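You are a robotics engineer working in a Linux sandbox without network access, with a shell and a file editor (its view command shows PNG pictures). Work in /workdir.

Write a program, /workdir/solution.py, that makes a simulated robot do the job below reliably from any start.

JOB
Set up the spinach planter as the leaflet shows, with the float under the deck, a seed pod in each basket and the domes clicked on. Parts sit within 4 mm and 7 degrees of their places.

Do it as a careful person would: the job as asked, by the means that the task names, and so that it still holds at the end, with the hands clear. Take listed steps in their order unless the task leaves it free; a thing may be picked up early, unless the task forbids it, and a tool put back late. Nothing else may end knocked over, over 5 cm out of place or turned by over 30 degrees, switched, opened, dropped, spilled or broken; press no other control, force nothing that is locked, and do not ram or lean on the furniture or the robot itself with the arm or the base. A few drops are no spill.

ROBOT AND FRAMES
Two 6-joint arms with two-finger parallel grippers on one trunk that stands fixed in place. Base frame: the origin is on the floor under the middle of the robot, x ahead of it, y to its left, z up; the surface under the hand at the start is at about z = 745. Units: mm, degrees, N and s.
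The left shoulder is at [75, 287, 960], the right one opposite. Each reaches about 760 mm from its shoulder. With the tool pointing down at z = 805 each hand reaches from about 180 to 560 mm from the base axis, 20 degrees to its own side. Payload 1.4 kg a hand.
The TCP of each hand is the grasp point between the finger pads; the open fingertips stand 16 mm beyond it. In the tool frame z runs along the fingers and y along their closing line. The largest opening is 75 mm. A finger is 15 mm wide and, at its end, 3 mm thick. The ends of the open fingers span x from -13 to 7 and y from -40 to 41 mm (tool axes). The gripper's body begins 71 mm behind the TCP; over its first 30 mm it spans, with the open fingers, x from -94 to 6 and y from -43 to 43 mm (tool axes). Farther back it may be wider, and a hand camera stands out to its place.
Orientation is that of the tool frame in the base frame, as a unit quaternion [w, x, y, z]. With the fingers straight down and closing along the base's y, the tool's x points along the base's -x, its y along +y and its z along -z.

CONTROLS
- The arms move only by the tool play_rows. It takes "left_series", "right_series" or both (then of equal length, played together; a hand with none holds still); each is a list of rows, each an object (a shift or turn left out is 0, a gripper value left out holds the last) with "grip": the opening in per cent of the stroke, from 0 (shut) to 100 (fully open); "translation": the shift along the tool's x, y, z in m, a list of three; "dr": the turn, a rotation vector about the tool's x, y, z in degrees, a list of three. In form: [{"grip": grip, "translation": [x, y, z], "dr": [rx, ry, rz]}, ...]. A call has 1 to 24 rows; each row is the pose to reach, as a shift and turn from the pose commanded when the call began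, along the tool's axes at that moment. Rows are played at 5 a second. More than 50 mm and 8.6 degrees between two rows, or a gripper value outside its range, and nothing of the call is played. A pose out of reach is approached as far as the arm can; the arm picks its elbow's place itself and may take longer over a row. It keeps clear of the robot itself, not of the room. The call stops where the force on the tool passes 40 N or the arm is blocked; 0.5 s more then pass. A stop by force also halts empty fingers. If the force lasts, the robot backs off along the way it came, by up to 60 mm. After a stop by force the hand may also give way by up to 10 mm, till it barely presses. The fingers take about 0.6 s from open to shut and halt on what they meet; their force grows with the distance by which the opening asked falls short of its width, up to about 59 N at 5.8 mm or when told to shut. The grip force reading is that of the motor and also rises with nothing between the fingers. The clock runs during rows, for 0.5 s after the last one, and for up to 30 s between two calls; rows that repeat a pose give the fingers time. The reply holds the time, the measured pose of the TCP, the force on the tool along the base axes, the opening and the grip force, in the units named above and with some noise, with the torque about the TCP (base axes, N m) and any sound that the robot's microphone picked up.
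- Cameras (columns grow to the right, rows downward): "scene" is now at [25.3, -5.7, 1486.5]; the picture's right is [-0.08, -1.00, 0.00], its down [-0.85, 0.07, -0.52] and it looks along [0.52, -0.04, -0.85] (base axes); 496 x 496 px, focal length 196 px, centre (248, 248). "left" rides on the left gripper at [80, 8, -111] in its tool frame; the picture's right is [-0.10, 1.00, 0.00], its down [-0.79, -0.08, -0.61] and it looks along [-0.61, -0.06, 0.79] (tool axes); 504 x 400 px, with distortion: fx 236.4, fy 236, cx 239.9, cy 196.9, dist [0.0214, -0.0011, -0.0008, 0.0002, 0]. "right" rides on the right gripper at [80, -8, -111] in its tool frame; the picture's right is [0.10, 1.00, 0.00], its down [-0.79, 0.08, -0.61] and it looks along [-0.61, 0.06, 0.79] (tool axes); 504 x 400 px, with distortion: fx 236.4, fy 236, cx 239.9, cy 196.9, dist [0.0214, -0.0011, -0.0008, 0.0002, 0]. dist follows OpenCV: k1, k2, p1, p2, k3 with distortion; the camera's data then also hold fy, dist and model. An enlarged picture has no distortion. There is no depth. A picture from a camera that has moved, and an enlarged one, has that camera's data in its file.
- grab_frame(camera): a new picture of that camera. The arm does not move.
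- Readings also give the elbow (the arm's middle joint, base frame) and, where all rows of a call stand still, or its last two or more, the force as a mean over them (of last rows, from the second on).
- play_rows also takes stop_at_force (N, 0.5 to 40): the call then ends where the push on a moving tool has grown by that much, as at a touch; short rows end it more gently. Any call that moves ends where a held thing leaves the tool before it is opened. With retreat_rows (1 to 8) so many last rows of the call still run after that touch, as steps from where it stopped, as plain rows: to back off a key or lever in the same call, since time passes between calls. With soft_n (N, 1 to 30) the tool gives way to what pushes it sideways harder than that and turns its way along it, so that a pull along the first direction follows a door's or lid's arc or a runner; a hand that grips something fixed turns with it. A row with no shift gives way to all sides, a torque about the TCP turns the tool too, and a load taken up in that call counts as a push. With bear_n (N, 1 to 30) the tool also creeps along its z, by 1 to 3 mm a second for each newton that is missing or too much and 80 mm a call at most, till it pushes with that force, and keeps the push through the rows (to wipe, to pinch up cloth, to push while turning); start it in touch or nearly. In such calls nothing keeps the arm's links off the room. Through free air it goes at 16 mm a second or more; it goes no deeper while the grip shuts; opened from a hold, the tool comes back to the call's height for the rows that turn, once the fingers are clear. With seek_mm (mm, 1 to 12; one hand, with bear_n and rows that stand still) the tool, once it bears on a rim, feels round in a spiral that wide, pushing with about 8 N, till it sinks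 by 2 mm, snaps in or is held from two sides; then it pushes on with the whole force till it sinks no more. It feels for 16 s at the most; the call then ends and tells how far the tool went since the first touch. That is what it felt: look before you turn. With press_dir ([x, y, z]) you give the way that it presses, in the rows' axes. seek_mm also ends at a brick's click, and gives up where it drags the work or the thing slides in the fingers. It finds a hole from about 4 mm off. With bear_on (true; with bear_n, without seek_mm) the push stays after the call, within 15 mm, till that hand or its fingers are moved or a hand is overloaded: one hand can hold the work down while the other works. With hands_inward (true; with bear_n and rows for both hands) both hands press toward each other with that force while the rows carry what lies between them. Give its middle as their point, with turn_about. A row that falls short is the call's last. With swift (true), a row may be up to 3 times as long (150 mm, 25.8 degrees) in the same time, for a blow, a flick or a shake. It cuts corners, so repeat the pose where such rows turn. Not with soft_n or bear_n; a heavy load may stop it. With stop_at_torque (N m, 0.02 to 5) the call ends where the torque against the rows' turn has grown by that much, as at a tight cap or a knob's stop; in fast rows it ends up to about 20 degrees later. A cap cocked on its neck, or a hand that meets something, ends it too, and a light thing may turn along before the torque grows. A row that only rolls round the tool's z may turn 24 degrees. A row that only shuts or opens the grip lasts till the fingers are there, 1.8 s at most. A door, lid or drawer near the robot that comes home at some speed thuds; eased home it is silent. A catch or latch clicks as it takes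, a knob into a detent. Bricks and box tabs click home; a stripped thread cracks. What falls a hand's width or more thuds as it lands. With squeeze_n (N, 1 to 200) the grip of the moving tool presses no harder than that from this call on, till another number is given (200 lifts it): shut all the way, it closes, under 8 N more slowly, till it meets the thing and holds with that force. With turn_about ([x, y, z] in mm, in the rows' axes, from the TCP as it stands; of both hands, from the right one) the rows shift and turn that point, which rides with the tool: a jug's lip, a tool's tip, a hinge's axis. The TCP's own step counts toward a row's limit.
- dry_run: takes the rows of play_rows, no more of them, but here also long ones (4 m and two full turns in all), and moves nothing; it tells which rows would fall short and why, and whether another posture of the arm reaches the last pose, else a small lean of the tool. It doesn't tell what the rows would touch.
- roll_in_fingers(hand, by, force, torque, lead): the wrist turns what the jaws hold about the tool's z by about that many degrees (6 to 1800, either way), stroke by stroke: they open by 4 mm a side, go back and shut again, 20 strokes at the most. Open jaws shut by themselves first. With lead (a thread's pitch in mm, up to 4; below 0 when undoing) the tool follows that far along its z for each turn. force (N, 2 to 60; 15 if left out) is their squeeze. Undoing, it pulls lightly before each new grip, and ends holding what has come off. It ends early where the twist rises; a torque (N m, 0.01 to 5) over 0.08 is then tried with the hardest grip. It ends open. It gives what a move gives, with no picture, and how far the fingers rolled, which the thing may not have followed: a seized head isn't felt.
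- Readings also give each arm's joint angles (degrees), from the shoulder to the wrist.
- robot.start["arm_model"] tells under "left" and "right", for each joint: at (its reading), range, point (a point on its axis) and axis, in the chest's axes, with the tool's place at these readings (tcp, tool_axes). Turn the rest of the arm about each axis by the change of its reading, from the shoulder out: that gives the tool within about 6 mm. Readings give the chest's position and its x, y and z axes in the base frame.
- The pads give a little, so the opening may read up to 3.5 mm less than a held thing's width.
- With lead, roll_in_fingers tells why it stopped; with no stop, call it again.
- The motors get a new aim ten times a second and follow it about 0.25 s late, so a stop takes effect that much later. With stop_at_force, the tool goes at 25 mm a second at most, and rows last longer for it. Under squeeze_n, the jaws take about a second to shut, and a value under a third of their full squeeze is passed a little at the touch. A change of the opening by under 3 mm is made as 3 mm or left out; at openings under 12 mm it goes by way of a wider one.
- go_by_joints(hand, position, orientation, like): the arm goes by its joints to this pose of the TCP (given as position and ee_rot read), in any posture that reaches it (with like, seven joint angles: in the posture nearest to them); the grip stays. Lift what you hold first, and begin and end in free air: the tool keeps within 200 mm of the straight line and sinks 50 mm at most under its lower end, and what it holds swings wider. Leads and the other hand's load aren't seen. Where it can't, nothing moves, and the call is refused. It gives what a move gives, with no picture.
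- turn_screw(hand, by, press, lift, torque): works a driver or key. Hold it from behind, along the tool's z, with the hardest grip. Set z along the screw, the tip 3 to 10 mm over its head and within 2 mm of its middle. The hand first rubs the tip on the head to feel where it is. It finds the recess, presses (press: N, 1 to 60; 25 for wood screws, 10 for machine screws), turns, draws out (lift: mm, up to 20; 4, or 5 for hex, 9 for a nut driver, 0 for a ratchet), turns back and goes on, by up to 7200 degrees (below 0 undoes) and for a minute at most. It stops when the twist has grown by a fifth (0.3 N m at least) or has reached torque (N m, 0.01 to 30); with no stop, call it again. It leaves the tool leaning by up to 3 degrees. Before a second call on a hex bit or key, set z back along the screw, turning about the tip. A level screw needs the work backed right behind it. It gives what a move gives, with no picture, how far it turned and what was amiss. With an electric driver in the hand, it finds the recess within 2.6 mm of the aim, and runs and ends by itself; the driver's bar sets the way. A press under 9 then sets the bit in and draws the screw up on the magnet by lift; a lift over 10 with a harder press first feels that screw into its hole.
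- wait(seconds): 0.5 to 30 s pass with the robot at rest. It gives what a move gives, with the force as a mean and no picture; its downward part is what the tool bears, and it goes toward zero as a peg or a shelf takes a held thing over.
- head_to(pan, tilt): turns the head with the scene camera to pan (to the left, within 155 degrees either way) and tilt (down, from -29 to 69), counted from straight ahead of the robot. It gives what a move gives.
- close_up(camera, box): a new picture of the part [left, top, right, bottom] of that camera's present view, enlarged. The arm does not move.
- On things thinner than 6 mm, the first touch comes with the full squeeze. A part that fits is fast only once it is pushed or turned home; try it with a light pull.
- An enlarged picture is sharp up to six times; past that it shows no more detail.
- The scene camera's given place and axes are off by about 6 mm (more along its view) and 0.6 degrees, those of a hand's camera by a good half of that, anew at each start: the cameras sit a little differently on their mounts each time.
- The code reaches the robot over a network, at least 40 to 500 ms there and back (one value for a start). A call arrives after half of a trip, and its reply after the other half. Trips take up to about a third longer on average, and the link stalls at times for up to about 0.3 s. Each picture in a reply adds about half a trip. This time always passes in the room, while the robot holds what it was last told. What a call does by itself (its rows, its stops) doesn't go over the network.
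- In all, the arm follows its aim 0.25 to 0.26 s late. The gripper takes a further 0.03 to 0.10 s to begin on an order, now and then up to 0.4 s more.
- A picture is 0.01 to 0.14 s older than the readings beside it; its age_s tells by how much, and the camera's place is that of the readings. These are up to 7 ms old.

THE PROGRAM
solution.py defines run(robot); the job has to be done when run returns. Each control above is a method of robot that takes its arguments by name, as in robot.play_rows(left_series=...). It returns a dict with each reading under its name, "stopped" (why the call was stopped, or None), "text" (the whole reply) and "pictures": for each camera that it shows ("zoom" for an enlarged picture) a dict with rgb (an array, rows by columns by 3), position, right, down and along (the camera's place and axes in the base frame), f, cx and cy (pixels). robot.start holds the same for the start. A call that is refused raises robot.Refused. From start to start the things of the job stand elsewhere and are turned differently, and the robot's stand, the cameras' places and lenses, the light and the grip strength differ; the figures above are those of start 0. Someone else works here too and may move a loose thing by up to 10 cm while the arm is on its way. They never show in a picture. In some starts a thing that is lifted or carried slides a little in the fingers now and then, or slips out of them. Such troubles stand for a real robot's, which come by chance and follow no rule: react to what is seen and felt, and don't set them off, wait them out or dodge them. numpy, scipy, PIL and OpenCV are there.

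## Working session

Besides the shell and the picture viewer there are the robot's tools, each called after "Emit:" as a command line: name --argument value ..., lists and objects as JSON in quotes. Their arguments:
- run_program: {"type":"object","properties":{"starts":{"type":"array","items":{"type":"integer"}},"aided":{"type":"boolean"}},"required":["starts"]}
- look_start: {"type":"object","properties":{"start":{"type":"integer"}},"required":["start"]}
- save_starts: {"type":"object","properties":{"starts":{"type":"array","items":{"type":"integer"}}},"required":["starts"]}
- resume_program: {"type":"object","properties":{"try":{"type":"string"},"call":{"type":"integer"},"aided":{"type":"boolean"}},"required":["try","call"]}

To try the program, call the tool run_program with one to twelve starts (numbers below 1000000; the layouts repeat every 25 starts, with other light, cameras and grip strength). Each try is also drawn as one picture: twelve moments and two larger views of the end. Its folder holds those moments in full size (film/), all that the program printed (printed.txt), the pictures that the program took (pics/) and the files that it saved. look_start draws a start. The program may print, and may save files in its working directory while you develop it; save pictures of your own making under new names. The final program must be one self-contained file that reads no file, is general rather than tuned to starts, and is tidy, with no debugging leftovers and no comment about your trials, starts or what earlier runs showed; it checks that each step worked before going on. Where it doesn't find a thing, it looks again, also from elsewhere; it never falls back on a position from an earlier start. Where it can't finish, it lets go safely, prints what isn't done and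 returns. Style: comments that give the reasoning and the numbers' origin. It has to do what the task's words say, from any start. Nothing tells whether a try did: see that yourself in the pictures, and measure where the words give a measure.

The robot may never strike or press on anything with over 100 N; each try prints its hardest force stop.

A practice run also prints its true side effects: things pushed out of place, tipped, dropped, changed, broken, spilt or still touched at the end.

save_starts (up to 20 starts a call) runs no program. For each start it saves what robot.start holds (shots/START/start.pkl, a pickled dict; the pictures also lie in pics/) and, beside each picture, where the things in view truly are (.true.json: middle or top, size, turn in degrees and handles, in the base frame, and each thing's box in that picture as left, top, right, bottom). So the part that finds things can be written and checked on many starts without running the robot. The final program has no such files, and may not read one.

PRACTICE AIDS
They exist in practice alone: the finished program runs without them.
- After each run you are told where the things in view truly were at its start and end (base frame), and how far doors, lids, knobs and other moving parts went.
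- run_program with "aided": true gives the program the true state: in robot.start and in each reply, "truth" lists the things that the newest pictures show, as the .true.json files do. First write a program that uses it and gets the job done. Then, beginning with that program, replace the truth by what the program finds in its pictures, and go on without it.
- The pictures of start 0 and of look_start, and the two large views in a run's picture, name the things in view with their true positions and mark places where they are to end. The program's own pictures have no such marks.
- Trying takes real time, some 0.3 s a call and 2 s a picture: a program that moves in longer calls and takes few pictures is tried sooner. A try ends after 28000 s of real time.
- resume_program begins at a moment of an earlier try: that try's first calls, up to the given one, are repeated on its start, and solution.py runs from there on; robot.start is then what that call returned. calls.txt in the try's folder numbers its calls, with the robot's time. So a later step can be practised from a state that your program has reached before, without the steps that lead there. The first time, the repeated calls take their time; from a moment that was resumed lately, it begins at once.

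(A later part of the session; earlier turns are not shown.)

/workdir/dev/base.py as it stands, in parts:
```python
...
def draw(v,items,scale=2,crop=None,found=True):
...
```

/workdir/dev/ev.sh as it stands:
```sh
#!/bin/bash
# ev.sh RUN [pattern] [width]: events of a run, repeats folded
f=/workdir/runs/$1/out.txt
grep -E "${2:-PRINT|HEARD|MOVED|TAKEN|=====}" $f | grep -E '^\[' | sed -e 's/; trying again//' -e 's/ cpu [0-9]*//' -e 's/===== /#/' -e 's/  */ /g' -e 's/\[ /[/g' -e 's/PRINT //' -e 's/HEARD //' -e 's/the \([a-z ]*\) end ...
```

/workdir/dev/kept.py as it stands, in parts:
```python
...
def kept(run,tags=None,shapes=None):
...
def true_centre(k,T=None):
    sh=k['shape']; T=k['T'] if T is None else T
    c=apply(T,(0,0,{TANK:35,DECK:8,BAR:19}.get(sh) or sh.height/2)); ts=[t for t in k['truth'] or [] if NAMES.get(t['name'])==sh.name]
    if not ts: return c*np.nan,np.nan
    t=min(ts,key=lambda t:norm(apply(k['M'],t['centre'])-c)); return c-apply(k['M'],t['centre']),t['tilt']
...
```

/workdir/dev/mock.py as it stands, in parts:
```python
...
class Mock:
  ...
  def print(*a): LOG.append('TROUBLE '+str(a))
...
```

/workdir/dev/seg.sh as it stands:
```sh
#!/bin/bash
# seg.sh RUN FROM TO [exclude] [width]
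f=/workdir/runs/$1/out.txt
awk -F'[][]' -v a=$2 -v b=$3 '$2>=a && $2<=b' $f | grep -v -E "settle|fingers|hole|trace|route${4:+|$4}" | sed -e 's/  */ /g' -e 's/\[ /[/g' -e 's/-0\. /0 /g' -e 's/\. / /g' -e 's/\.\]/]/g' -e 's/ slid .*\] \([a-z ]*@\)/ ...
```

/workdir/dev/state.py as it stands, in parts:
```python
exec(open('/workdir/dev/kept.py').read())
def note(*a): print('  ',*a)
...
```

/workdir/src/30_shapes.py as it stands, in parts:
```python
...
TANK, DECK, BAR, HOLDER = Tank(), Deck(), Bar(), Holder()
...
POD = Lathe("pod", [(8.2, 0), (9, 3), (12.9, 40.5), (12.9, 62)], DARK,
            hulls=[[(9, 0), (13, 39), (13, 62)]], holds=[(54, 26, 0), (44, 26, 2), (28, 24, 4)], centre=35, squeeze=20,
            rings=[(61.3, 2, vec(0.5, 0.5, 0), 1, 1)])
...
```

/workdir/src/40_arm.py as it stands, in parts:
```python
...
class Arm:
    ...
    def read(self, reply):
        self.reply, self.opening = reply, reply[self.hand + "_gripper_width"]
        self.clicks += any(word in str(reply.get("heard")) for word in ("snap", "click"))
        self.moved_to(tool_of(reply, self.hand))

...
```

Emit:
run_program --starts '[25,27,32,33,34,35,37,29]' --aided true

```text
start 25: the program ran to its end; ended at 920 s after 627 calls; force stops 0; side effects: none; picture: runs/024_start25/film.png
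truly, at the start (base frame, mm): water float middle [438.0, -433.0, 792.0], turned 54.0 degrees; planter deck middle [466.0, -30.0, 775.0], turned -90.0 degrees; net basket middle [419.0, 388.0, 772.0], turned 54.0 degrees; spinach seed pod middle [572.0, 224.0, 788.0], turned -98.0 degrees; net basket middle [373.0, 297.0, 784.0], turned 168.0 degrees; spinach seed pod middle [608.0, 366.0, 776.0], turned -117.0 degrees; net basket middle [343.0, 195.0, 784.0], turned -90.0 degrees; spinach seed pod middle [339.0, 361.0, 776.0], turned -12.0 degrees; net basket middle [437.0, 196.0, 784.0], turned 77.0 degrees; spinach seed pod middle [279.0, 240.0, 776.0], turned -165.0 degrees; lamp post middle [566.0, -278.0, 857.0], turned -90.0 degrees; lamp post middle [566.0, -352.0, 857.0], turned -90.0 degrees; grow light bar middle [580.0, -3.0, 776.0], turned 89.0 degrees; grow dome middle [432.0, -291.0, 774.0], turned 20.0 degrees; grow dome middle [325.0, -444.0, 762.0], turned 106.0 degrees; grow dome middle [326.0, -339.0, 774.0], turned 171.0 degrees
truly, at the end (base frame, mm): water float middle [365.0, -145.0, 808.0], turned 54.0 degrees; planter deck middle [367.0, -29.0, 827.0], turned -90.0 degrees; net basket middle [368.0, -91.0, 822.0], turned 15.0 degrees; spinach seed pod middle [368.0, 24.0, 830.0], turned -144.0 degrees; net basket middle [366.0, -34.0, 822.0], turned 150.0 degrees; spinach seed pod middle [366.0, 80.0, 830.0], turned 153.0 degrees; net basket middle [366.0, 79.0, 822.0], turned -105.0 degrees; spinach seed pod middle [368.0, -91.0, 830.0], turned -60.0 degrees; net basket middle [368.0, 23.0, 822.0], turned 45.0 degrees; spinach seed pod middle [366.0, -34.0, 830.0], turned -179.0 degrees; lamp post middle [366.0, -194.0, 877.0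], turned -79.0 degrees; lamp post middle [366.0, 134.0, 877.0], turned -31.0 degrees; grow light bar middle [365.0, -29.0, 972.0], turned 90.0 degrees; grow dome middle [366.0, -34.0, 861.0], turned 50.0 degrees; grow dome middle [366.0, 79.0, 861.0], turned 122.0 degrees; grow dome middle [368.0, 23.0, 861.0], turned -162.0 degrees
The planter is set up.

start 27: the program ran to its end; ended at 1147 s after 685 calls; force stops 0; side effects: none; picture: runs/024_start27/film.png
truly, at the start (base frame, mm): water float middle [457.0, -468.0, 804.0], turned -14.0 degrees; planter deck middle [416.0, -130.0, 775.0], turned -90.0 degrees; net basket middle [247.0, 93.0, 784.0], turned -89.0 degrees; spinach seed pod middle [430.0, 139.0, 788.0], turned 127.0 degrees; net basket middle [294.0, 227.0, 784.0], turned -113.0 degrees; spinach seed pod middle [282.0, 287.0, 776.0], turned 10.0 degrees; net basket middle [227.0, 196.0, 772.0], turned -169.0 degrees; spinach seed pod middle [602.0, 148.0, 757.0], turned -117.0 degrees; net basket middle [307.0, 139.0, 784.0], turned 174.0 degrees; spinach seed pod middle [489.0, 232.0, 788.0], turned 51.0 degrees; lamp post middle [516.0, -378.0, 857.0], turned -90.0 degrees; lamp post middle [516.0, -452.0, 857.0], turned -90.0 degrees; grow light bar middle [505.0, -74.0, 776.0], turned -90.0 degrees; grow dome middle [291.0, -375.0, 774.0], turned -90.0 degrees; grow dome middle [391.0, -465.0, 774.0], turned 25.0 degrees; grow dome middle [506.0, -536.0, 762.0], turned 77.0 degrees
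truly, at the end (base frame, mm): water float middle [315.0, -245.0, 808.0], turned 90.0 degrees; planter deck middle [317.0, -129.0, 827.0], turned -90.0 degrees; net basket middle [317.0, -134.0, 822.0], turned -105.0 degrees; spinach seed pod middle [317.0, -192.0, 830.0], turned 68.0 degrees; net basket middle [317.0, -78.0, 822.0], turned -143.0 degrees; spinach seed pod middle [317.0, -134.0, 830.0], turned -5.0 degrees; net basket middle [317.0, -23.0, 822.0], turned 161.0 degrees; spinach seed pod middle [317.0, -24.0, 830.0], turned 145.0 degrees; net basket middle [317.0, -191.0, 822.0], turned 159.0 degrees; spinach seed pod middle [317.0, -79.0, 830.0], turned 65.0 degrees; lamp post middle [316.0, -294.0, 877.0], turned -59.0 degrees; lamp post middle [316.0, 34.0, 877.0], turned -14.0 degrees; grow light bar middle [316.0, -130.0, 972.0], turned -90.0 degrees; grow dome middle [317.0, -78.0, 861.0], turned -59.0 degrees; grow dome middle [317.0, -191.0, 861.0], turned -84.0 degrees; grow dome middle [317.0, -23.0, 861.0], turned 145.0 degrees
the pod is not where it was seen; trying again
the dome is not seen where the fingers should have it; trying again
The planter is set up.

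start 32: the program ran to its end; ended at 1201 s after 658 calls; force stops 0; side effects: none; picture: runs/024_start32/film.png
truly, at the start (base frame, mm): water float middle [362.0, -261.0, 804.0], turned 83.0 degrees; planter deck middle [516.0, 70.0, 775.0], turned -90.0 degrees; net basket middle [359.0, 486.0, 772.0], turned -99.0 degrees; spinach seed pod middle [531.0, 329.0, 788.0], turned -138.0 degrees; net basket middle [348.0, 383.0, 784.0], turned -90.0 degrees; spinach seed pod middle [515.0, 387.0, 788.0], turned -99.0 degrees; net basket middle [674.0, 461.0, 772.0], turned 19.0 degrees; spinach seed pod middle [658.0, 393.0, 788.0], turned -13.0 degrees; net basket middle [459.0, 408.0, 784.0], turned -106.0 degrees; spinach seed pod middle [548.0, 442.0, 788.0], turned -147.0 degrees; lamp post middle [616.0, -178.0, 857.0], turned -90.0 degrees; lamp post middle [616.0, -252.0, 857.0], turned -90.0 degrees; grow light bar middle [611.0, 70.0, 776.0], turned -90.0 degrees; grow dome middle [432.0, -382.0, 762.0], turned -83.0 degrees; grow dome middle [348.0, -330.0, 768.0], turned -77.0 degrees; grow dome middle [480.0, -224.0, 774.0], turned 166.0 degrees
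truly, at the end (base frame, mm): water float middle [415.0, -44.0, 808.0], turned 70.0 degrees; planter deck middle [417.0, 70.0, 827.0], turned -90.0 degrees; net basket middle [417.0, 8.0, 822.0], turned -112.0 degrees; spinach seed pod middle [418.0, 66.0, 830.0], turned 178.0 degrees; net basket middle [417.0, 66.0, 822.0], turned -122.0 degrees; spinach seed pod middle [418.0, 9.0, 830.0], turned -159.0 degrees; net basket middle [417.0, 178.0, 822.0], turned -42.0 degrees; spinach seed pod middle [416.0, 179.0, 830.0], turned -72.0 degrees; net basket middle [417.0, 122.0, 822.0], turned -150.0 degrees; spinach seed pod middle [418.0, 122.0, 830.0], turned -177.0 degrees; lamp post middle [416.0, -93.0, 877.0], turned -60.0 degrees; lamp post middle [416.0, 234.0, 877.0], turned -89.0 degrees; grow light bar middle [416.0, 70.0, 972.0], turned -90.0 degrees; grow dome middle [417.0, 8.0, 861.0], turned -161.0 degrees; grow dome middle [417.0, 122.0, 861.0], turned 105.0 degrees; grow dome middle [417.0, 66.0, 861.0], turned 167.0 degrees
The planter is set up.

start 33: the program ran to its end; ended at 1067 s after 628 calls; force stops 0; side effects: none; picture: runs/024_start33/film.png
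truly, at the start (base frame, mm): water float middle [538.0, -283.0, 804.0], turned -2.0 degrees; planter deck middle [516.0, -30.0, 775.0], turned -90.0 degrees; net basket middle [559.0, 293.0, 784.0], turned -162.0 degrees; spinach seed pod middle [558.0, 388.0, 757.0], turned -179.0 degrees; net basket middle [325.0, 218.0, 772.0], turned -89.0 degrees; spinach seed pod middle [410.0, 370.0, 776.0], turned 99.0 degrees; net basket middle [680.0, 235.0, 772.0], turned -158.0 degrees; spinach seed pod middle [461.0, 228.0, 788.0], turned -142.0 degrees; net basket middle [650.0, 368.0, 772.0], turned -149.0 degrees; spinach seed pod middle [329.0, 312.0, 776.0], turned 38.0 degrees; lamp post middle [616.0, -278.0, 857.0], turned -90.0 degrees; lamp post middle [616.0, -352.0, 857.0], turned -90.0 degrees; grow light bar middle [611.0, -30.0, 776.0], turned -90.0 degrees; grow dome middle [346.0, -424.0, 768.0], turned 11.0 degrees; grow dome middle [541.0, -391.0, 774.0], turned 107.0 degrees; grow dome middle [402.0, -349.0, 774.0], turned 128.0 degrees
truly, at the end (base frame, mm): water float middle [416.0, -145.0, 808.0], turned -1.0 degrees; planter deck middle [416.0, -29.0, 827.0], turned -90.0 degrees; net basket middle [415.0, -90.0, 822.0], turned -145.0 degrees; spinach seed pod middle [417.0, 79.0, 830.0], turned 120.0 degrees; net basket middle [416.0, -35.0, 822.0], turned -88.0 degrees; spinach seed pod middle [415.0, -90.0, 830.0], turned -152.0 degrees; net basket middle [416.0, 79.0, 822.0], turned 131.0 degrees; spinach seed pod middle [415.0, 21.0, 830.0], turned -77.0 degrees; net basket middle [415.0, 21.0, 822.0], turned 94.0 degrees; spinach seed pod middle [415.0, -35.0, 830.0], turned 39.0 degrees; lamp post middle [416.0, -194.0, 877.0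], turned -79.0 degrees; lamp post middle [417.0, 134.0, 877.0], turned -33.0 degrees; grow light bar middle [416.0, -31.0, 972.0], turned -90.0 degrees; grow dome middle [416.0, 79.0, 861.0], turned -161.0 degrees; grow dome middle [415.0, 21.0, 861.0], turned -101.0 degrees; grow dome middle [415.0, -90.0, 861.0], turned 161.0 degrees
The planter is set up.

start 34: the program ran to its end; ended at 1042 s after 720 calls; force stops 0; side effects: none; picture: runs/024_start34/film.png
truly, at the start (base frame, mm): water float middle [464.0, -547.0, 756.0], turned -110.0 degrees; planter deck middle [516.0, -80.0, 775.0], turned -90.0 degrees; net basket middle [367.0, 172.0, 784.0], turned 117.0 degrees; spinach seed pod middle [399.0, 321.0, 776.0], turned -34.0 degrees; net basket middle [530.0, 258.0, 784.0], turned -39.0 degrees; spinach seed pod middle [469.0, 233.0, 788.0], turned -34.0 degrees; net basket middle [467.0, 165.0, 784.0], turned -56.0 degrees; spinach seed pod middle [618.0, 222.0, 788.0], turned -95.0 degrees; net basket middle [526.0, 335.0, 772.0], turned 33.0 degrees; spinach seed pod middle [640.0, 287.0, 788.0], turned -165.0 degrees; lamp post middle [616.0, -328.0, 857.0], turned -90.0 degrees; lamp post middle [616.0, -402.0, 857.0], turned -90.0 degrees; grow light bar middle [611.0, -80.0, 776.0], turned -90.0 degrees; grow dome middle [541.0, -368.0, 774.0], turned -163.0 degrees; grow dome middle [364.0, -363.0, 774.0], turned 113.0 degrees; grow dome middle [459.0, -357.0, 774.0], turned -2.0 degrees
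truly, at the end (base frame, mm): water float middle [416.0, -195.0, 808.0], turned -49.0 degrees; planter deck middle [416.0, -79.0, 827.0], turned -90.0 degrees; net basket middle [415.0, -139.0, 822.0], turned 135.0 degrees; spinach seed pod middle [415.0, -139.0, 830.0], turned -63.0 degrees; net basket middle [417.0, -27.0, 822.0], turned -71.0 degrees; spinach seed pod middle [416.0, -83.0, 830.0], turned -119.0 degrees; net basket middle [416.0, 29.0, 822.0], turned -56.0 degrees; spinach seed pod middle [417.0, -27.0, 830.0], turned -172.0 degrees; net basket middle [417.0, -83.0, 822.0], turned 13.0 degrees; spinach seed pod middle [417.0, 28.0, 830.0], turned 165.0 degrees; lamp post middle [416.0, -244.0, 877.0], turned -60.0 degrees; lamp post middle [416.0, 84.0, 877.0], turned -31.0 degrees; grow light bar middle [416.0, -80.0, 972.0], turned -90.0 degrees; grow dome middle [415.0, -139.0, 861.0], turned -135.0 degrees; grow dome middle [417.0, -83.0, 861.0], turned 111.0 degrees; grow dome middle [417.0, -27.0, 861.0], turned 17.0 degrees
no place for the hands to pass the basket; trying again
The planter is set up.

start 35: the program ran to its end; ended at 1038 s after 717 calls; force stops 0; side effects: none; picture: runs/024_start35/film.png
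truly, at the start (base frame, mm): water float middle [499.0, -298.0, 804.0], turned 15.0 degrees; planter deck middle [466.0, 20.0, 775.0], turned -90.0 degrees; net basket middle [422.0, 281.0, 784.0], turned -169.0 degrees; net basket middle [542.0, 431.0, 772.0], turned 109.0 degrees; spinach seed pod middle [578.0, 291.0, 788.0], turned -12.0 degrees; net basket middle [418.0, 364.0, 784.0], turned -5.0 degrees; spinach seed pod middle [636.0, 308.0, 776.0], turned 116.0 degrees; net basket middle [316.0, 335.0, 784.0], turned 138.0 degrees; spinach seed pod middle [487.0, 392.0, 788.0], turned 1.0 degrees; lamp post middle [566.0, -228.0, 857.0], turned -90.0 degrees; lamp post middle [566.0, -302.0, 857.0], turned -90.0 degrees; grow light bar middle [561.0, 20.0, 776.0], turned -90.0 degrees; grow dome middle [517.0, -385.0, 762.0], turned 38.0 degrees; grow dome middle [385.0, -387.0, 762.0], turned 177.0 degrees; grow dome middle [410.0, -260.0, 774.0], turned 75.0 degrees; grow dome middle [598.0, -384.0, 762.0], turned -8.0 degrees
truly, at the end (base frame, mm): water float middle [366.0, -95.0, 808.0], turned 60.0 degrees; planter deck middle [365.0, 20.0, 827.0], turned -90.0 degrees; net basket middle [366.0, 72.0, 822.0], turned 163.0 degrees; spinach seed pod middle [367.0, 72.0, 830.0], turned -175.0 degrees; net basket middle [366.0, 126.0, 822.0], turned 32.0 degrees; spinach seed pod middle [365.0, 15.0, 830.0], turned -70.0 degrees; net basket middle [365.0, 15.0, 822.0], turned -21.0 degrees; spinach seed pod middle [366.0, 126.0, 830.0], turned 56.0 degrees; net basket middle [366.0, -42.0, 822.0], turned 134.0 degrees; spinach seed pod middle [366.0, -43.0, 830.0], turned 32.0 degrees; lamp post middle [366.0, -144.0, 877.0], turned -60.0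 degrees; lamp post middle [366.0, 184.0, 877.0], turned -30.0 degrees; grow light bar middle [365.0, 20.0, 972.0], turned -90.0 degrees; grow dome middle [366.0, 72.0, 861.0], turned -175.0 degrees; grow dome middle [366.0, 126.0, 861.0], turned -31.0 degrees; grow dome middle [365.0, 15.0, 861.0], turned 129.0 degrees
the dome sits askew in the fingers; trying again
the dome is not where it was seen; trying again
the dome is not seen where the fingers should have it; trying again
The planter is set up.

start 37: the program ran to its end; ended at 1854 s after 1043 calls; force stops 0; side effects: none; picture: runs/024_start37/film.png
truly, at the start (base frame, mm): water float middle [335.0, -386.0, 804.0], turned 51.0 degrees; planter deck middle [416.0, -80.0, 775.0], turned -90.0 degrees; net basket middle [458.0, 326.0, 772.0], turned 113.0 degrees; spinach seed pod middle [361.0, 330.0, 776.0], turned 69.0 degrees; net basket middle [250.0, 276.0, 784.0], turned 120.0 degrees; spinach seed pod middle [457.0, 178.0, 788.0], turned -98.0 degrees; net basket middle [280.0, 166.0, 784.0], turned 78.0 degrees; spinach seed pod middle [599.0, 167.0, 757.0], turned 93.0 degrees; net basket middle [361.0, 216.0, 784.0], turned -164.0 degrees; spinach seed pod middle [604.0, 318.0, 757.0], turned 87.0 degrees; lamp post middle [516.0, -328.0, 857.0], turned -90.0 degrees; lamp post middle [516.0, -402.0, 857.0], turned -90.0 degrees; grow light bar middle [511.0, -80.0, 776.0], turned -90.0 degrees; grow dome middle [299.0, -478.0, 769.0], turned 61.0 degrees; grow dome middle [400.0, -440.0, 774.0], turned -117.0 degrees; grow dome middle [262.0, -392.0, 774.0], turned -123.0 degrees
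truly, at the end (base frame, mm): water float middle [316.0, -195.0, 808.0], turned 66.0 degrees; planter deck middle [316.0, -79.0, 827.0], turned -90.0 degrees; net basket middle [316.0, -139.0, 822.0], turned 80.0 degrees; spinach seed pod middle [315.0, -139.0, 830.0], turned 53.0 degrees; net basket middle [315.0, -84.0, 822.0], turned 89.0 degrees; spinach seed pod middle [316.0, -84.0, 830.0], turned -112.0 degrees; net basket middle [315.0, 28.0, 822.0], turned 48.0 degrees; spinach seed pod middle [599.0, 167.0, 757.0], turned 93.0 degrees; net basket middle [317.0, -28.0, 822.0], turned 165.0 degrees; spinach seed pod middle [317.0, -29.0, 830.0], turned -49.0 degrees; lamp post middle [516.0, -328.0, 857.0], turned -90.0 degrees; lamp post middle [516.0, -402.0, 857.0], turned -90.0 degrees; grow light bar middle [511.0, -80.0, 776.0], turned -90.0 degrees; grow dome middle [299.0, -478.0, 769.0], turned 61.0 degrees; grow dome middle [400.0, -440.0, 774.0], turned -117.0 degrees; grow dome middle [262.0, -392.0, 774.0], turned -123.0 degrees
it was seen; trying again
the pod is not where it was seen; trying again
the pod is not where it was seen; trying again
the pod is not where it was seen; trying again
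the pod is not where it was seen; trying again
the pod is not where it was seen; trying again
the pod is not where it was seen; trying again
the pod is not where it was seen; trying again
the pod is not where it was seen; trying again
the pod is not where it was seen; trying again
the pod is not where it was seen; trying again
Giving up: a pod is still not in its place.
Not done: dome, dome, dome, pod, dome, post, post, light bar

start 29: the program ran to its end; ended at 1325 s after 899 calls; force stops 0; side effects: none; picture: runs/024_start29/film.png
truly, at the start (base frame, mm): water float middle [259.0, -390.0, 804.0], turned -28.0 degrees; planter deck middle [416.0, -130.0, 775.0], turned -90.0 degrees; net basket middle [375.0, 123.0, 784.0], turned 139.0 degrees; spinach seed pod middle [231.0, 230.0, 776.0], turned 19.0 degrees; net basket middle [323.0, 220.0, 784.0], turned 120.0 degrees; spinach seed pod middle [549.0, 277.0, 776.0], turned 8.0 degrees; net basket middle [539.0, 124.0, 784.0], turned 97.0 degrees; spinach seed pod middle [450.0, 108.0, 788.0], turned 24.0 degrees; net basket middle [401.0, 279.0, 763.0], turned 6.0 degrees; spinach seed pod middle [259.0, 161.0, 788.0], turned -18.0 degrees; lamp post middle [516.0, -378.0, 857.0], turned -90.0 degrees; lamp post middle [516.0, -452.0, 857.0], turned -90.0 degrees; grow light bar middle [511.0, -130.0, 776.0], turned -90.0 degrees; grow dome middle [416.0, -531.0, 768.0], turned 157.0 degrees; grow dome middle [247.0, -502.0, 770.0], turned 140.0 degrees; grow dome middle [393.0, -384.0, 774.0], turned -89.0 degrees
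truly, at the end (base frame, mm): water float middle [316.0, -245.0, 808.0], turned -27.0 degrees; planter deck middle [318.0, -130.0, 827.0], turned -90.0 degrees; net basket middle [318.0, -190.0, 822.0], turned 123.0 degrees; spinach seed pod middle [317.0, -79.0, 830.0], turned 5.0 degrees; net basket middle [318.0, -134.0, 822.0], turned 90.0 degrees; spinach seed pod middle [317.0, -134.0, 830.0], turned -8.0 degrees; net basket middle [317.0, -78.0, 822.0], turned 51.0 degrees; spinach seed pod middle [317.0, -22.0, 830.0], turned -7.0 degrees; net basket middle [318.0, -22.0, 822.0], turned 134.0 degrees; spinach seed pod middle [318.0, -191.0, 830.0], turned -18.0 degrees; lamp post middle [317.0, 33.0, 877.0], turned -33.0 degrees; lamp post middle [316.0, -295.0, 877.0], turned -90.0 degrees; grow light bar middle [317.0, -131.0, 972.0], turned -90.0 degrees; grow dome middle [317.0, -78.0, 861.0], turned -158.0 degrees; grow dome middle [318.0, -134.0, 861.0], turned 26.0 degrees; grow dome middle [318.0, -22.0, 861.0], turned -46.0 degrees
m above and 7 mm beside its place; trying again
the dome has tipped in the fingers; trying again
the light bar sits askew in the fingers; trying again
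the light bar ended 7 mm above and 4 mm beside its place; trying again
need at least one array to concatenate; trying again
need at least one array to concatenate; trying again
need at least one array to concatenate; trying again
the light bar sits askew in the fingers; trying again
the light bar ended 15 mm above and 6 mm beside its place; trying again
the light bar ended 5 mm above and 2 mm beside its place; trying again
The planter is set up.
```

```bash
cd /workdir; for s in 27 34 35 37 29; do echo "== $s"; dev/ev.sh 024_start$s "" 70 | cut -c1-1800; done
```

```text
== 27
[315] #9 pod | [321] the pod is not where it was seen | [369] #10 dome | [407] snap | [411] #11 dome | [444] snap | [448] #12 dome | [486] snap | [490] #13 dome | [505] the dome is not seen where the fingers should have it | [573] snap | [636] #16 light bar | [685] The planter is set up. | 
== 34
[53] #0 float | [84] slid [-1.2 3. 3.2] t1 | [182] #2 basket | [195] nopass basket | [439] #10 dome | [488] snap | [492] #11 dome | [528] snap | [532] #12 dome | [566] snap | [570] #13 dome | [608] snap | [650] #15 post | [664] slid [-0.2 -0.9 1. ] t0 | [682] #16 light bar | [700] slid [-14. -7.1 -26.1] t5 | [720] The planter is set up. | 
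== 35
[362] #10 dome | [406] snap | [410] #11 dome | [460] snap | [464] #12 dome | [480] the dome sits askew | [498] the dome is not where it was seen | [538] snap | [542] #13 dome | [558] the dome is not seen where the fingers should have it | [609] snap | [682] #16 light bar | [717] The planter is set up. | 
== 37
[80] #1 deck | [145] deck +5/2 | [389] #9 pod | [395] the pod is not where it was seen | [1041] Giving up: a pod is still not in its place. | [1041]  | 
== 29
[94] #1 deck | [153] deck +12/7 | [156] slid [-1. 1.9 2.6] t0 | [436] #10 dome | [478] snap | [482] #11 dome | [522] snap | [526] #12 dome | [547] slid [-1.3 2.4 1.5] t8 | [547] the dome has tipped | [595] snap | [599] #13 dome | [637] snap | [714] #16 light bar | [730] slid [-3.6 -5. 5.9] t0 | [730] the light bar sits askew | [739] slid [-4.2 2.1 10.5] t2 | [762] slid [-3.3 -5.4 4.9] t1 | [775] light bar +7/4 | [778] need at least one to concatenate | [778] in outline | [785] need at least one to concatenate | [785] in outline | [792] need at least one to concatenate | [792] in outline | [801] slid [-1.7 3.3 8.2] t1 | [824] the light bar sits askew | [834] slid [-3.8 2.3 10. ] t3 | [834] light bar +15/6 | [861] slid [-2.9 -4.7 3.8] t2 | [882] light bar +5/2 | [899] The planter is set up. | 
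```

```bash
cd /workdir && dev/seg.sh 024_start37 389 470 "survey.*dome" 200 | head -40; dev/seg.sh 024_start27 315 345 "survey.*dome" 200 | head -24
```

```text
[389] seated pod [-0.3199999928474426, -0.8700000047683716, 0.8500000238418579] TRUE (([1.1, 50.9, 73 ]), 0, -49.0)
[389] ===== 9 pod cpu 102
[390] seated pod [-1.090000033378601, -1.3899999856948853, 0.11999999731779099] TRUE (([1 , 50.9, 73 ]), 0, -49.0)
[393] survey 0.81 pod@[606 179 757] t84 ERR [-1.5 1.1 -0.2] t84
[393] plan left 19.5 [609.8 178.9 757.2] tilt 84 q [-18 49 98 -11 -16 -14] 44 hold [-2.3 0 26.1] 130
[395] edges pod 0.83 0.05 67 [1.2 -1.3 -0.4 0 0.7 -0.3] pod@[607 177 756] t85 ERR [-0.3 -0.3 -0.9] t84
[395] again []
[395] PRINT the pod is not where it was seen; trying again
[398] seated pod [-1.090000033378601, -1.3799999952316284, 0.10000000149011612] TRUE (([1., 51., 73]), 0, -49.0)
[401] survey 0.81 pod@[606 179 757] t84 ERR [-1.3 1.1 -0.2] t84
[401] plan left 19.5 [610 178.9 757.2] tilt 84 q [-18 49 98 -11 -16 -14] 44 hold [-2.3 0 26.1] 130
[403] edges pod 0.83 0.05 67 [0 -1.9 -0.6 0 0.9 -0.5] pod@[606 177 756] t85 ERR [-1.3 -1 -1.3] t84
[403] again []
[403] PRINT the pod is not where it was seen; trying again
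[406] seated pod [-1.090000033378601, -1.3899999856948853, 0.10000000149011612] TRUE (([1 , 50.9, 73 ]), 0, -49.0)
[409] survey 0.81 pod@[606 179 757] t84 ERR [-1.3 1.1 -0.2] t84
[409] plan left 19.5 [610 178.9 757.2] tilt 84 q [-18 49 98 -11 -16 -14] 44 hold [-2.3 0 26.1] 130
[411] edges pod 0.84 0.06 68 [0.2 -1.3 -0.5 0 1.2 -0.5] pod@[606 177 756] t85 ERR [-1 -0.4 -1.3] t84
[411] again []
[411] PRINT the pod is not where it was seen; trying again
[414] seated pod [-1.100000023841858, -1.399999976158142, 0.10999999940395355] TRUE (([1.1, 50.9, 73 ]), 0, -49.0)
[417] survey 0.81 pod@[606 179 757] t84 ERR [-1.4 1.1 -0.2] t84
[438] plan left 19.2 [609.9 178.9 757.2] tilt 84 q [-18 49 98 -11 -16 -14] 44 hold [-2.3 0 26.1] 130
[441] edges pod 0.83 0.06 68 [-0.1 -1.5 -0.5 0 1.1 -0.4] pod@[606 177 756] t85 ERR [-1.4 -0.6 -1.3] t84
[441] again []
[441] PRINT the pod is not where it was seen; trying again
[444] seated pod [-1.100000023841858, -1.3899999856948853, 0.10000000149011612] TRUE (([1.1, 50.9, 73 ]), 0, -49.0)
[447] survey 0.8 pod@[606 179 757] t84 ERR [-1.4 1.1 -0.2] t84
[468] plan left 19.2 [609.9 178.9 757.2] tilt 84 q [-18 49 98 -11 -16 -14] 44 hold [-2.3 0 26.1] 130
[315] seated pod [-0.3199999928474426, -0.7599999904632568, 0.8100000023841858] TRUE (([1.1, 50.9, 73 ]), 0, 65.0)
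[315] ===== 9 pod cpu 79
[316] seated pod [-1.190000057220459, -1.440000057220459, 0.10999999940395355] TRUE (([1.1, 50.9, 73 ]), 0, 65.0)
[319] survey 0.86 pod@[603 141 757] t84 ERR [1.3 2.4 -0.1] t84
[319] plan left 18.1 [607.4 141.2 757.3] tilt 84 q [-19 54 81 10 -15 -17] 44 hold [-2.6 0 26.5] 120
[321] edges pod 0.9 0.13 73 [-1.6 -1.5 0 0 0.5 -0.2] pod@[602 140 757] t85 ERR [-0.3 0.8 -0.4] t84
[321] again [(0.53, 'pod@[617 141 758] t85 ERR [14.8 1.8 1 ] t84')]
[321] PRINT the pod is not where it was seen; trying again
[324] seated pod [-1.190000057220459, -1.409999966621399, 0.03999999910593033] TRUE (([1.1, 50.9, 73 ]), 0, 65.0)
[327] survey 0.86 pod@[603 141 757] t84 ERR [1.2 2.3 -0.1] t84
[327] plan left 18.4 [607.3 141.2 757.3] tilt 84 q [-18 61 62 31 -11 -18] 44 hold [-2.8 0 27 ] 110
[329] again [(0.9, 'pod@[602 139 756] t85 ERR [-0.1 0.3 -0.7] t84')]
[329] plan left 17.9 [606 139.2 756.6] tilt 85 q [-20 54 80 11 -14 -17] 44 hold [-2.6 0 26.5] 120
[331] close 0.89 0.15 73 0.1 [0 0.3 0.1 0 0.2 -0.1] pod@[602 139 756] t85 ERR [-0.2 0.5 -0.7] t84
[332] reach [-0.1 -0.2 0.8 0 0.1 -0.1]
[334] grip [-0.1 -0.1 1.1 0.1 0.1 -0.1] width 23.1 24
[338] held 1.0 1.0 31 0.3 [0.1 -0.1 0.2 -0.4 0.2 -0.1] pod@[421 -151 934] t63 ERR [-0.2 -1 0.6] t62
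[338] meet [403.4 -176.7 947.4] [-40.5 41.5 71.2 28.5 48.7 66.2] [6.8 -9.5 140.4 -4.5 -42.5 -45 ] hold [0 0 57] 0
[341] passed 0.58 0.37 53 [-3.5 -2.2 1.6 1.1 0.1 1.4] pod@[418 -154 935] t64 ERR [-3.2 -3 1.7] t62
[343] reach [-0.1 0.1 -2.5 0.2 0.6 -0.4]
```

```bash
cd /workdir && cat > /tmp/t13.py <<'EOF'
exec(open('/workdir/dev/kept.py').read())
K=[k for k in kept('024_start37',['again'],['pod']) if k['n']>389][:5]+[k for k in kept('024_start27',['again'],['pod']) if k['n']>315][:3]
ims=[cv2.resize(draw(k['v'],[(POD,k['T'])],1),(378,300)) for k in K]
for im,k in zip(ims,K): cv2.putText(im,'%d'%k['n'],(2,12),0,0.45,(255,255,0))
while len(ims)<8: ims.append(ims[0]*0)
cv2.imwrite('/tmp/a.png',np.vstack([np.hstack(ims[:4]),np.hstack(ims[4:8])])[...,::-1])
EOF
python3 /tmp/t13.py
```

```text
(no output)
```

View /tmp/a.png

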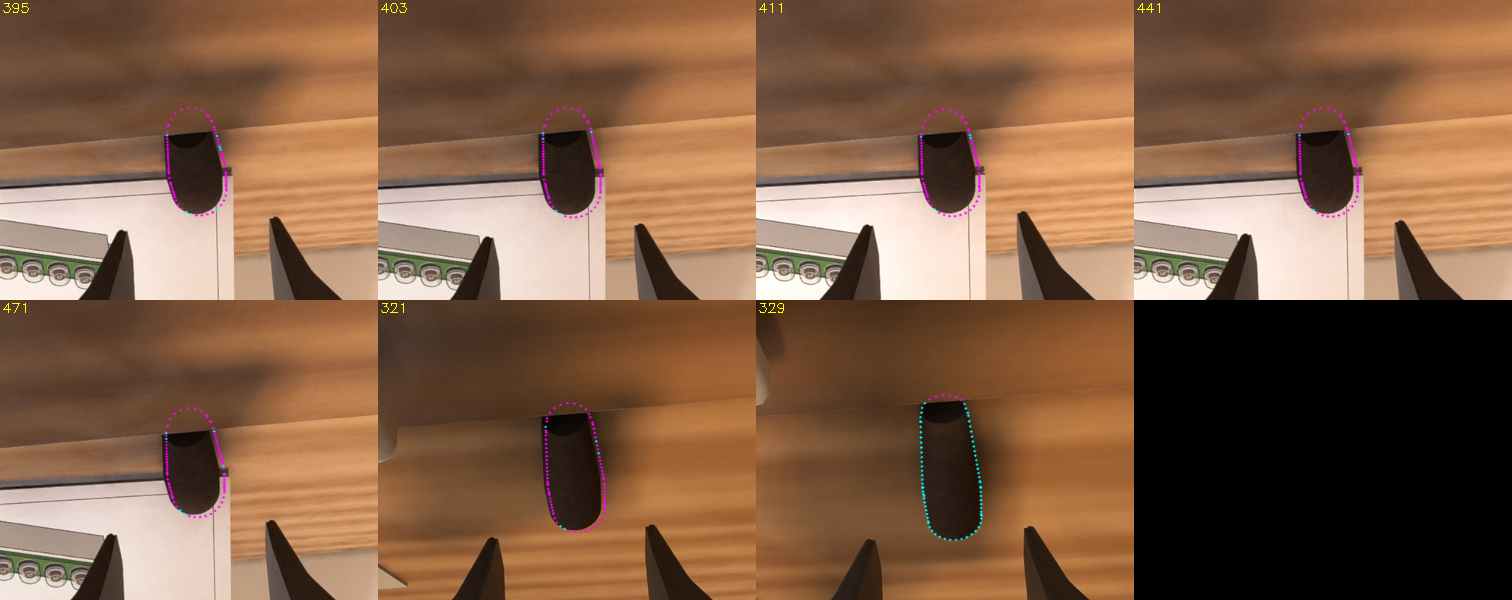

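```bash
cd /workdir && dev/seg.sh 024_start29 714 899 "survey|again|edges|close|reach" 175 | cut -c1-175
```

```text
[714] seated post 0.84 0.71 38 2.6 [1 0.4 0 1.1 -0.7 0 ] 1.1 TRUE (([0.1, -163.7, 120 ]), 0, -90.0)
[714] ===== 16 light bar cpu 137
[715] seated light bar 0.16 0.06 29 1.4 [-0.4 -1.3 0 0 0 -0.9] 3.2 TRUE (([194.5, 0.9, 19 ]), 0, -90.0)
[718] plan right 5.1 [512.1 -127.3 788.6] tilt 0 q [18 54 69 51 -21 -69] 68 hold [0 0 28] 20
[721] plan right 3.8 [508.9 -126.9 790.4] tilt 1 q [18 53 71 50 -21 -69] 68 hold [0 0 28] 20
[726] grip [-1.2 0 0.6 0 0.2 0.2] width 47.5 48
[729] held 1.0 1.0 95 6.6 [-0.9 -0.6 1.7 0 -0.7 -0.2] light bar@[312 -132 1018] t1 ERR [-1.9 1.6 3.2] t0
[730] held 0.72 0.02 84 4.3 [-1.5 0.7 2.7 0.4 -0.2 -0.2] light bar@[311 -130 1020] t1 ERR [-3.1 2.8 5.1] t0
[730] TAKEN as slid light bar@[310 -138 1021] t2 ERR [-3.6 -5 5.9] t0
[732] SLIDE light bar [-2 5.9 1.5] [66.0, -515.0, 1027.0] 8
[736] SLIDE light bar [4.4 -1.4 -0.8] [514.0, -121.0, 807.0] 2
[739] held 0.87 0.05 87 8.9 [-2 1.1 6.3 -0.4 0 0.1] light bar@[507 -124 791] t1 ERR [-4.6 -4.8 10.9] t2
[739] TAKEN as slid light bar@[508 -117 791] t1 ERR [-4.2 2.1 10.5] t2
[739] lower [9.5 8.3] [-2.4, -0.7, 1.4] light bar@[509 -117 788] t1 ERR [-2.7 1.8 8.4] t2
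[745] seated light bar 0.14 0.03 26 0.8 [-0.4 0 0 0 0 0.8] 2.6 TRUE (([197.5, 12 , 19 ]), 0, -90.0)
[748] plan right 5.5 [506.2 -117.3 800.4] tilt 1 q [12 48 81 40 -41 -72] 68 hold [0 0 28] 40
[751] plan right 4.7 [511.6 -123 792 ] tilt 1 q [17 52 73 45 -31 -68] 68 hold [0 25 28] 30
[753] plan right 4.7 [511.4 -119.9 791 ] tilt 1 q [18 52 74 44 -31 -68] 68 hold [0 25 28] 30
[758] grip [-1 -0.4 0.3 -0.1 0.3 -0.1] width 47.5 48
[761] held 1.0 1.0 111 5.9 [-1.4 0.3 1.1 0 0.3 0 ] light bar@[312 -129 1018] t1 ERR [-2.4 -0.1 2 ] t1
[762] held 0.73 0.03 80 5.1 [-2.2 1.4 4.3 0.2 -0.1 -0.2] light bar@[311 -128 1022] t1 ERR [-4.3 1.3 6.1] t1
[762] TAKEN as slid light bar@[312 -135 1021] t1 ERR [-3.3 -5.4 4.9] t1
[762] place q [27 2 92 72 -29 -57] (2.000000000000039, 64)
[770] held 0.84 0.63 88 5.6 [-0.2 1.5 0.9 0.1 -0.5 0.3] light bar@[314 -130 1001] t0 ERR [-3.5 -4.2 6 ] t3
[770] lined [1.5 -0.3] 0.1
[773] held 0.9 0.83 94 0.7 [-0.1 0.4 0.2 0.1 0.4 0 ] light bar@[315 -130 1001] t0 ERR [-3.3 -5 5.8] t3
[773] lined [0.6 0.2] 0.1
[775] held 0.95 0.84 96 1.1 [-0.1 0.7 0.2 0.1 0.1 0 ] light bar@[315 -127 979] t1 ERR [-3.9 -3.9 5.9] t2
[775] lower [4.3 7.5] [1.4, -0.1, 2.0] light bar@[315 -127 979] t1 ERR [-3.8 -4.1 5.7] t2
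[778] PRINT in outline
[780] SLIDE light bar [-1.8 4.2 0.6] [59.0, -494.0, 1032.0] 19
[783] SLIDE light bar [2.5 -4.4 -0.4] [324.0, -143.0, 1011.0] 4
[785] PRINT in outline
[787] SLIDE light bar [-3.4 5.4 2.2] [126.0, -476.0, 1035.0] 18
[790] SLIDE light bar [1.5 -5.2 -1 ] [324.0, -144.0, 1013.0] 3
[792] PRINT in outline
[794] SLIDE light bar [-2.2 5.3 2.6] [58.0, -493.0, 1033.0] 18
[801] held 0.85 0.06 81 3.4 [-2.6 0.8 6 0.1 0 0 ] light bar@[508 -119 791] t1 ERR [-5 -2.6 12.5] t1
[801] TAKEN as slid light bar@[511 -113 787] t2 ERR [-1.7 3.3 8.2] t1
[801] lower [7.8 9.4] [-2.6, -1.9, 0.8] light bar@[511 -113 787] t2 ERR [-1.7 3.3 8.2] t1
[807] seated light bar 0.18 0.06 32 2.1 [-0.1 2.2 -0.1 0 0 -0.9] 3.4 TRUE (([197.5, 15 , 19 ]), 0, -90.0)
[810] plan right 5.8 [508.2 -113.7 799.2] tilt 2 q [12 49 81 39 -42 -73] 68 hold [0 0 28] 40
[813] plan right 5.6 [512.7 -122.6 791.7] tilt 1 q [24 52 73 46 -4 -64] 69 hold [0.4 0 28 ] 9
[815] plan right 5.3 [512.4 -117.7 792.4] tilt 1 q [25 53 71 47 -4 -64] 69 hold [0.4 0 28 ] 9
[820] grip [-1 -0.7 -0.5 -0.1 0.1 0 ] width 48.5 49
[823] held 0.91 0.63 61 8.5 [0.3 1.2 -2.2 0.7 -2.1 0 ] light bar@[374 -130 1015] t2 ERR [-1.5 -1.4 0.8] t1
[824] held 0.82 0.52 70 1.8 [1.3 -1.6 -0.8 0.1 0.1 0 ] light bar@[376 -132 1015] t2 ERR [0 -3.8 1.4] t1
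[826] SLIDE light bar [-1.2 5.7 -0.3] [86.0, -530.0, 1053.0] 10
[829] SLIDE light bar [-0.1 -4.6 0.3] [414.0, -395.0, 879.0] 14
[834] held 0.82 0.05 61 45.7 [-0.9 0.2 3.3 -0.7 0.1 0.7] light bar@[514 -117 792] t1 ERR [-2.3 -3.8 7.3] t3
[834] TAKEN as slid light bar@[512 -111 795] t2 ERR [-3.8 2.3 10 ] t3
[834] lower [6.1 14.7] [-0.8, -0.1, 1.1] light bar@[514 -111 792] t2 ERR [-2 1.9 7.4] t3
[839] held 1.0 1.0 81 0.3 [-1.3 0 1.9 0.2 0 0.1] light bar@[512 -117 788] t1 ERR [-2.9 2.8 9.1] t1
[839] lower [0.6 5.6] [-1.4, -0.9, 0.9] light bar@[513 -118 787] t1 ERR [-2 2.7 7.9] t1
[845] seated light bar 0.14 0.06 26 0.7 [-0.4 -0.6 -0.1 0 0 -0.7] 2.6 TRUE (([199.5, 12.1, 19 ]), 0, -90.0)
[848] plan left 6.1 [509.7 -117.4 798.8] tilt 1 q [-38 73 33 44 29 46] 68 hold [0 0 28] 40
[851] plan left 4.7 [515.8 -112.6 792.3] tilt 1 q [-37 75 33 44 29 46] 68 hold [0 0 28] 40
[857] grip [0.9 -0.6 1.7 0 -0.2 -0.2] width 47.9 48
[860] held 1.0 1.0 97 4.9 [0.2 -1.3 -2.2 -0.3 0.5 0.1] light bar@[314 -131 1013] t1 ERR [-0.3 5.2 1.1] t2
[861] held 0.79 0.02 79 2.7 [-0.7 -0.5 -0.3 0.2 -0.2 -0.2] light bar@[314 -131 1013] t1 ERR [-1.1 5.7 1.4] t2
[861] TAKEN as slid light bar@[312 -141 1016] t1 ERR [-2.9 -4.7 3.8] t2
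[861] place q [-55 29 60 55 22 29] (1.9999999999999503, 65)
[866] held 0.96 0.95 100 1.6 [-1.6 1.4 2.2 0.2 0.1 0.1] light bar@[314 -130 1002] t0 ERR [-3.6 -4.7 4.9] t2
[866] lined [1.1 0.7] 0.2
[873] held 0.92 0.89 94 0.4 [-1.3 0.5 2 0.1 0.1 0.1] light bar@[316 -131 1004] t1 ERR [-3.3 -4.4 4.6] t1
[873] lined [1.8 2.7] 0.2
[880] held 0.91 0.89 93 1.0 [-1.1 0.3 1.9 0 0.2 0.2] light bar@[315 -131 1004] t1 ERR [-3.7 -4.9 5.2] t1
[880] lined [0.5 3.4] 0.2
[882] held 0.93 0.9 92 3.0 [-0.9 0.4 0.9 0.1 -0.1 -0.2] light bar@[315 -129 979] t0 ERR [-3.3 -3.9 4.1] t1
[882] lower [1.6 4.6] [2.6, -2.4, 2.1] light bar@[315 -129 978] t0 ERR [-2.7 -4.1 3.2] t1
[885] held 1.0 1.0 102 7.0 [2.7 0.3 -3 -0.5 0.2 -0.2] light bar@[317 -130 1015] t0 ERR [-0.9 -4.5 0.5] t1
[886] held 0.97 0.96 100 1.8 [-1.4 0.3 3.3 -0.1 0 0.1] light bar@[315 -130 1018] t0 ERR [-2.8 -5 3.5] t1
[886] place q [-54 26 66 52 23 30] (1.999999999999993, 64)
[891] held 0.92 0.86 94 2.2 [-2.2 0.8 2.2 0.1 0 -0.1] light bar@[311 -130 1003] t0 ERR [-2.9 -4 3.2] t1
[891] lined [0.3 -0.1] 0.2
[893] held 0.98 0.92 97 1.4 [-1.5 1.3 2.3 0 0 0 ] light bar@[311 -130 977] t0 ERR [-2.5 -3.8 3.8] t1
[893] lower [0.3 0.9] [3.5, -3.5, 2.2] light bar@[313 -131 975] t0 ERR [-1.2 -4.5 1.6] t1
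[899] seated light bar 0.88 0.42 159 2.2 [0.9 -1.5 0.1 0 0 0 ] 1.8 TRUE (([0.5, -0.6, 215 ]), 0, -90.0)
[899] PRINT The planter is set up.
```

```bash
cd /workdir && cat > /tmp/t14.py <<'EOF'
exec(open('/workdir/dev/kept.py').read())
K=[k for k in kept('024_start29',['held'],['light bar']) if k['n'] in (730,770,739,861)]
ims=[]
for k in K:
    v=k['v']; T=k['tool']@k['held']; e,t=true_centre(k,k['T']); print(k['n'],e,t,v.size)
    v.fingers=[]
    im=draw(v,[(BAR,k['T'])],1.5); cv2.putText(im,'%d'%k['n'],(2,12),0,0.45,(255,255,0)); ims.append(im)
cv2.imwrite('/tmp/a.png',np.vstack([np.hstack([ims[0][100:560],ims[1][100:560]]),np.hstack([ims[2][100:560],ims[3][100:560]])])[...,::-1])
EOF
python3 /tmp/t14.py
```

```text
730 [-3.55 -5.03  5.86] 0 [496. 496.]
739 [-4.16  2.1  10.53] 2 [496. 496.]
770 [-3.48 -4.16  6.  ] 3 [496. 496.]
861 [-2.89 -4.68  3.77] 2 [496. 496.]
```

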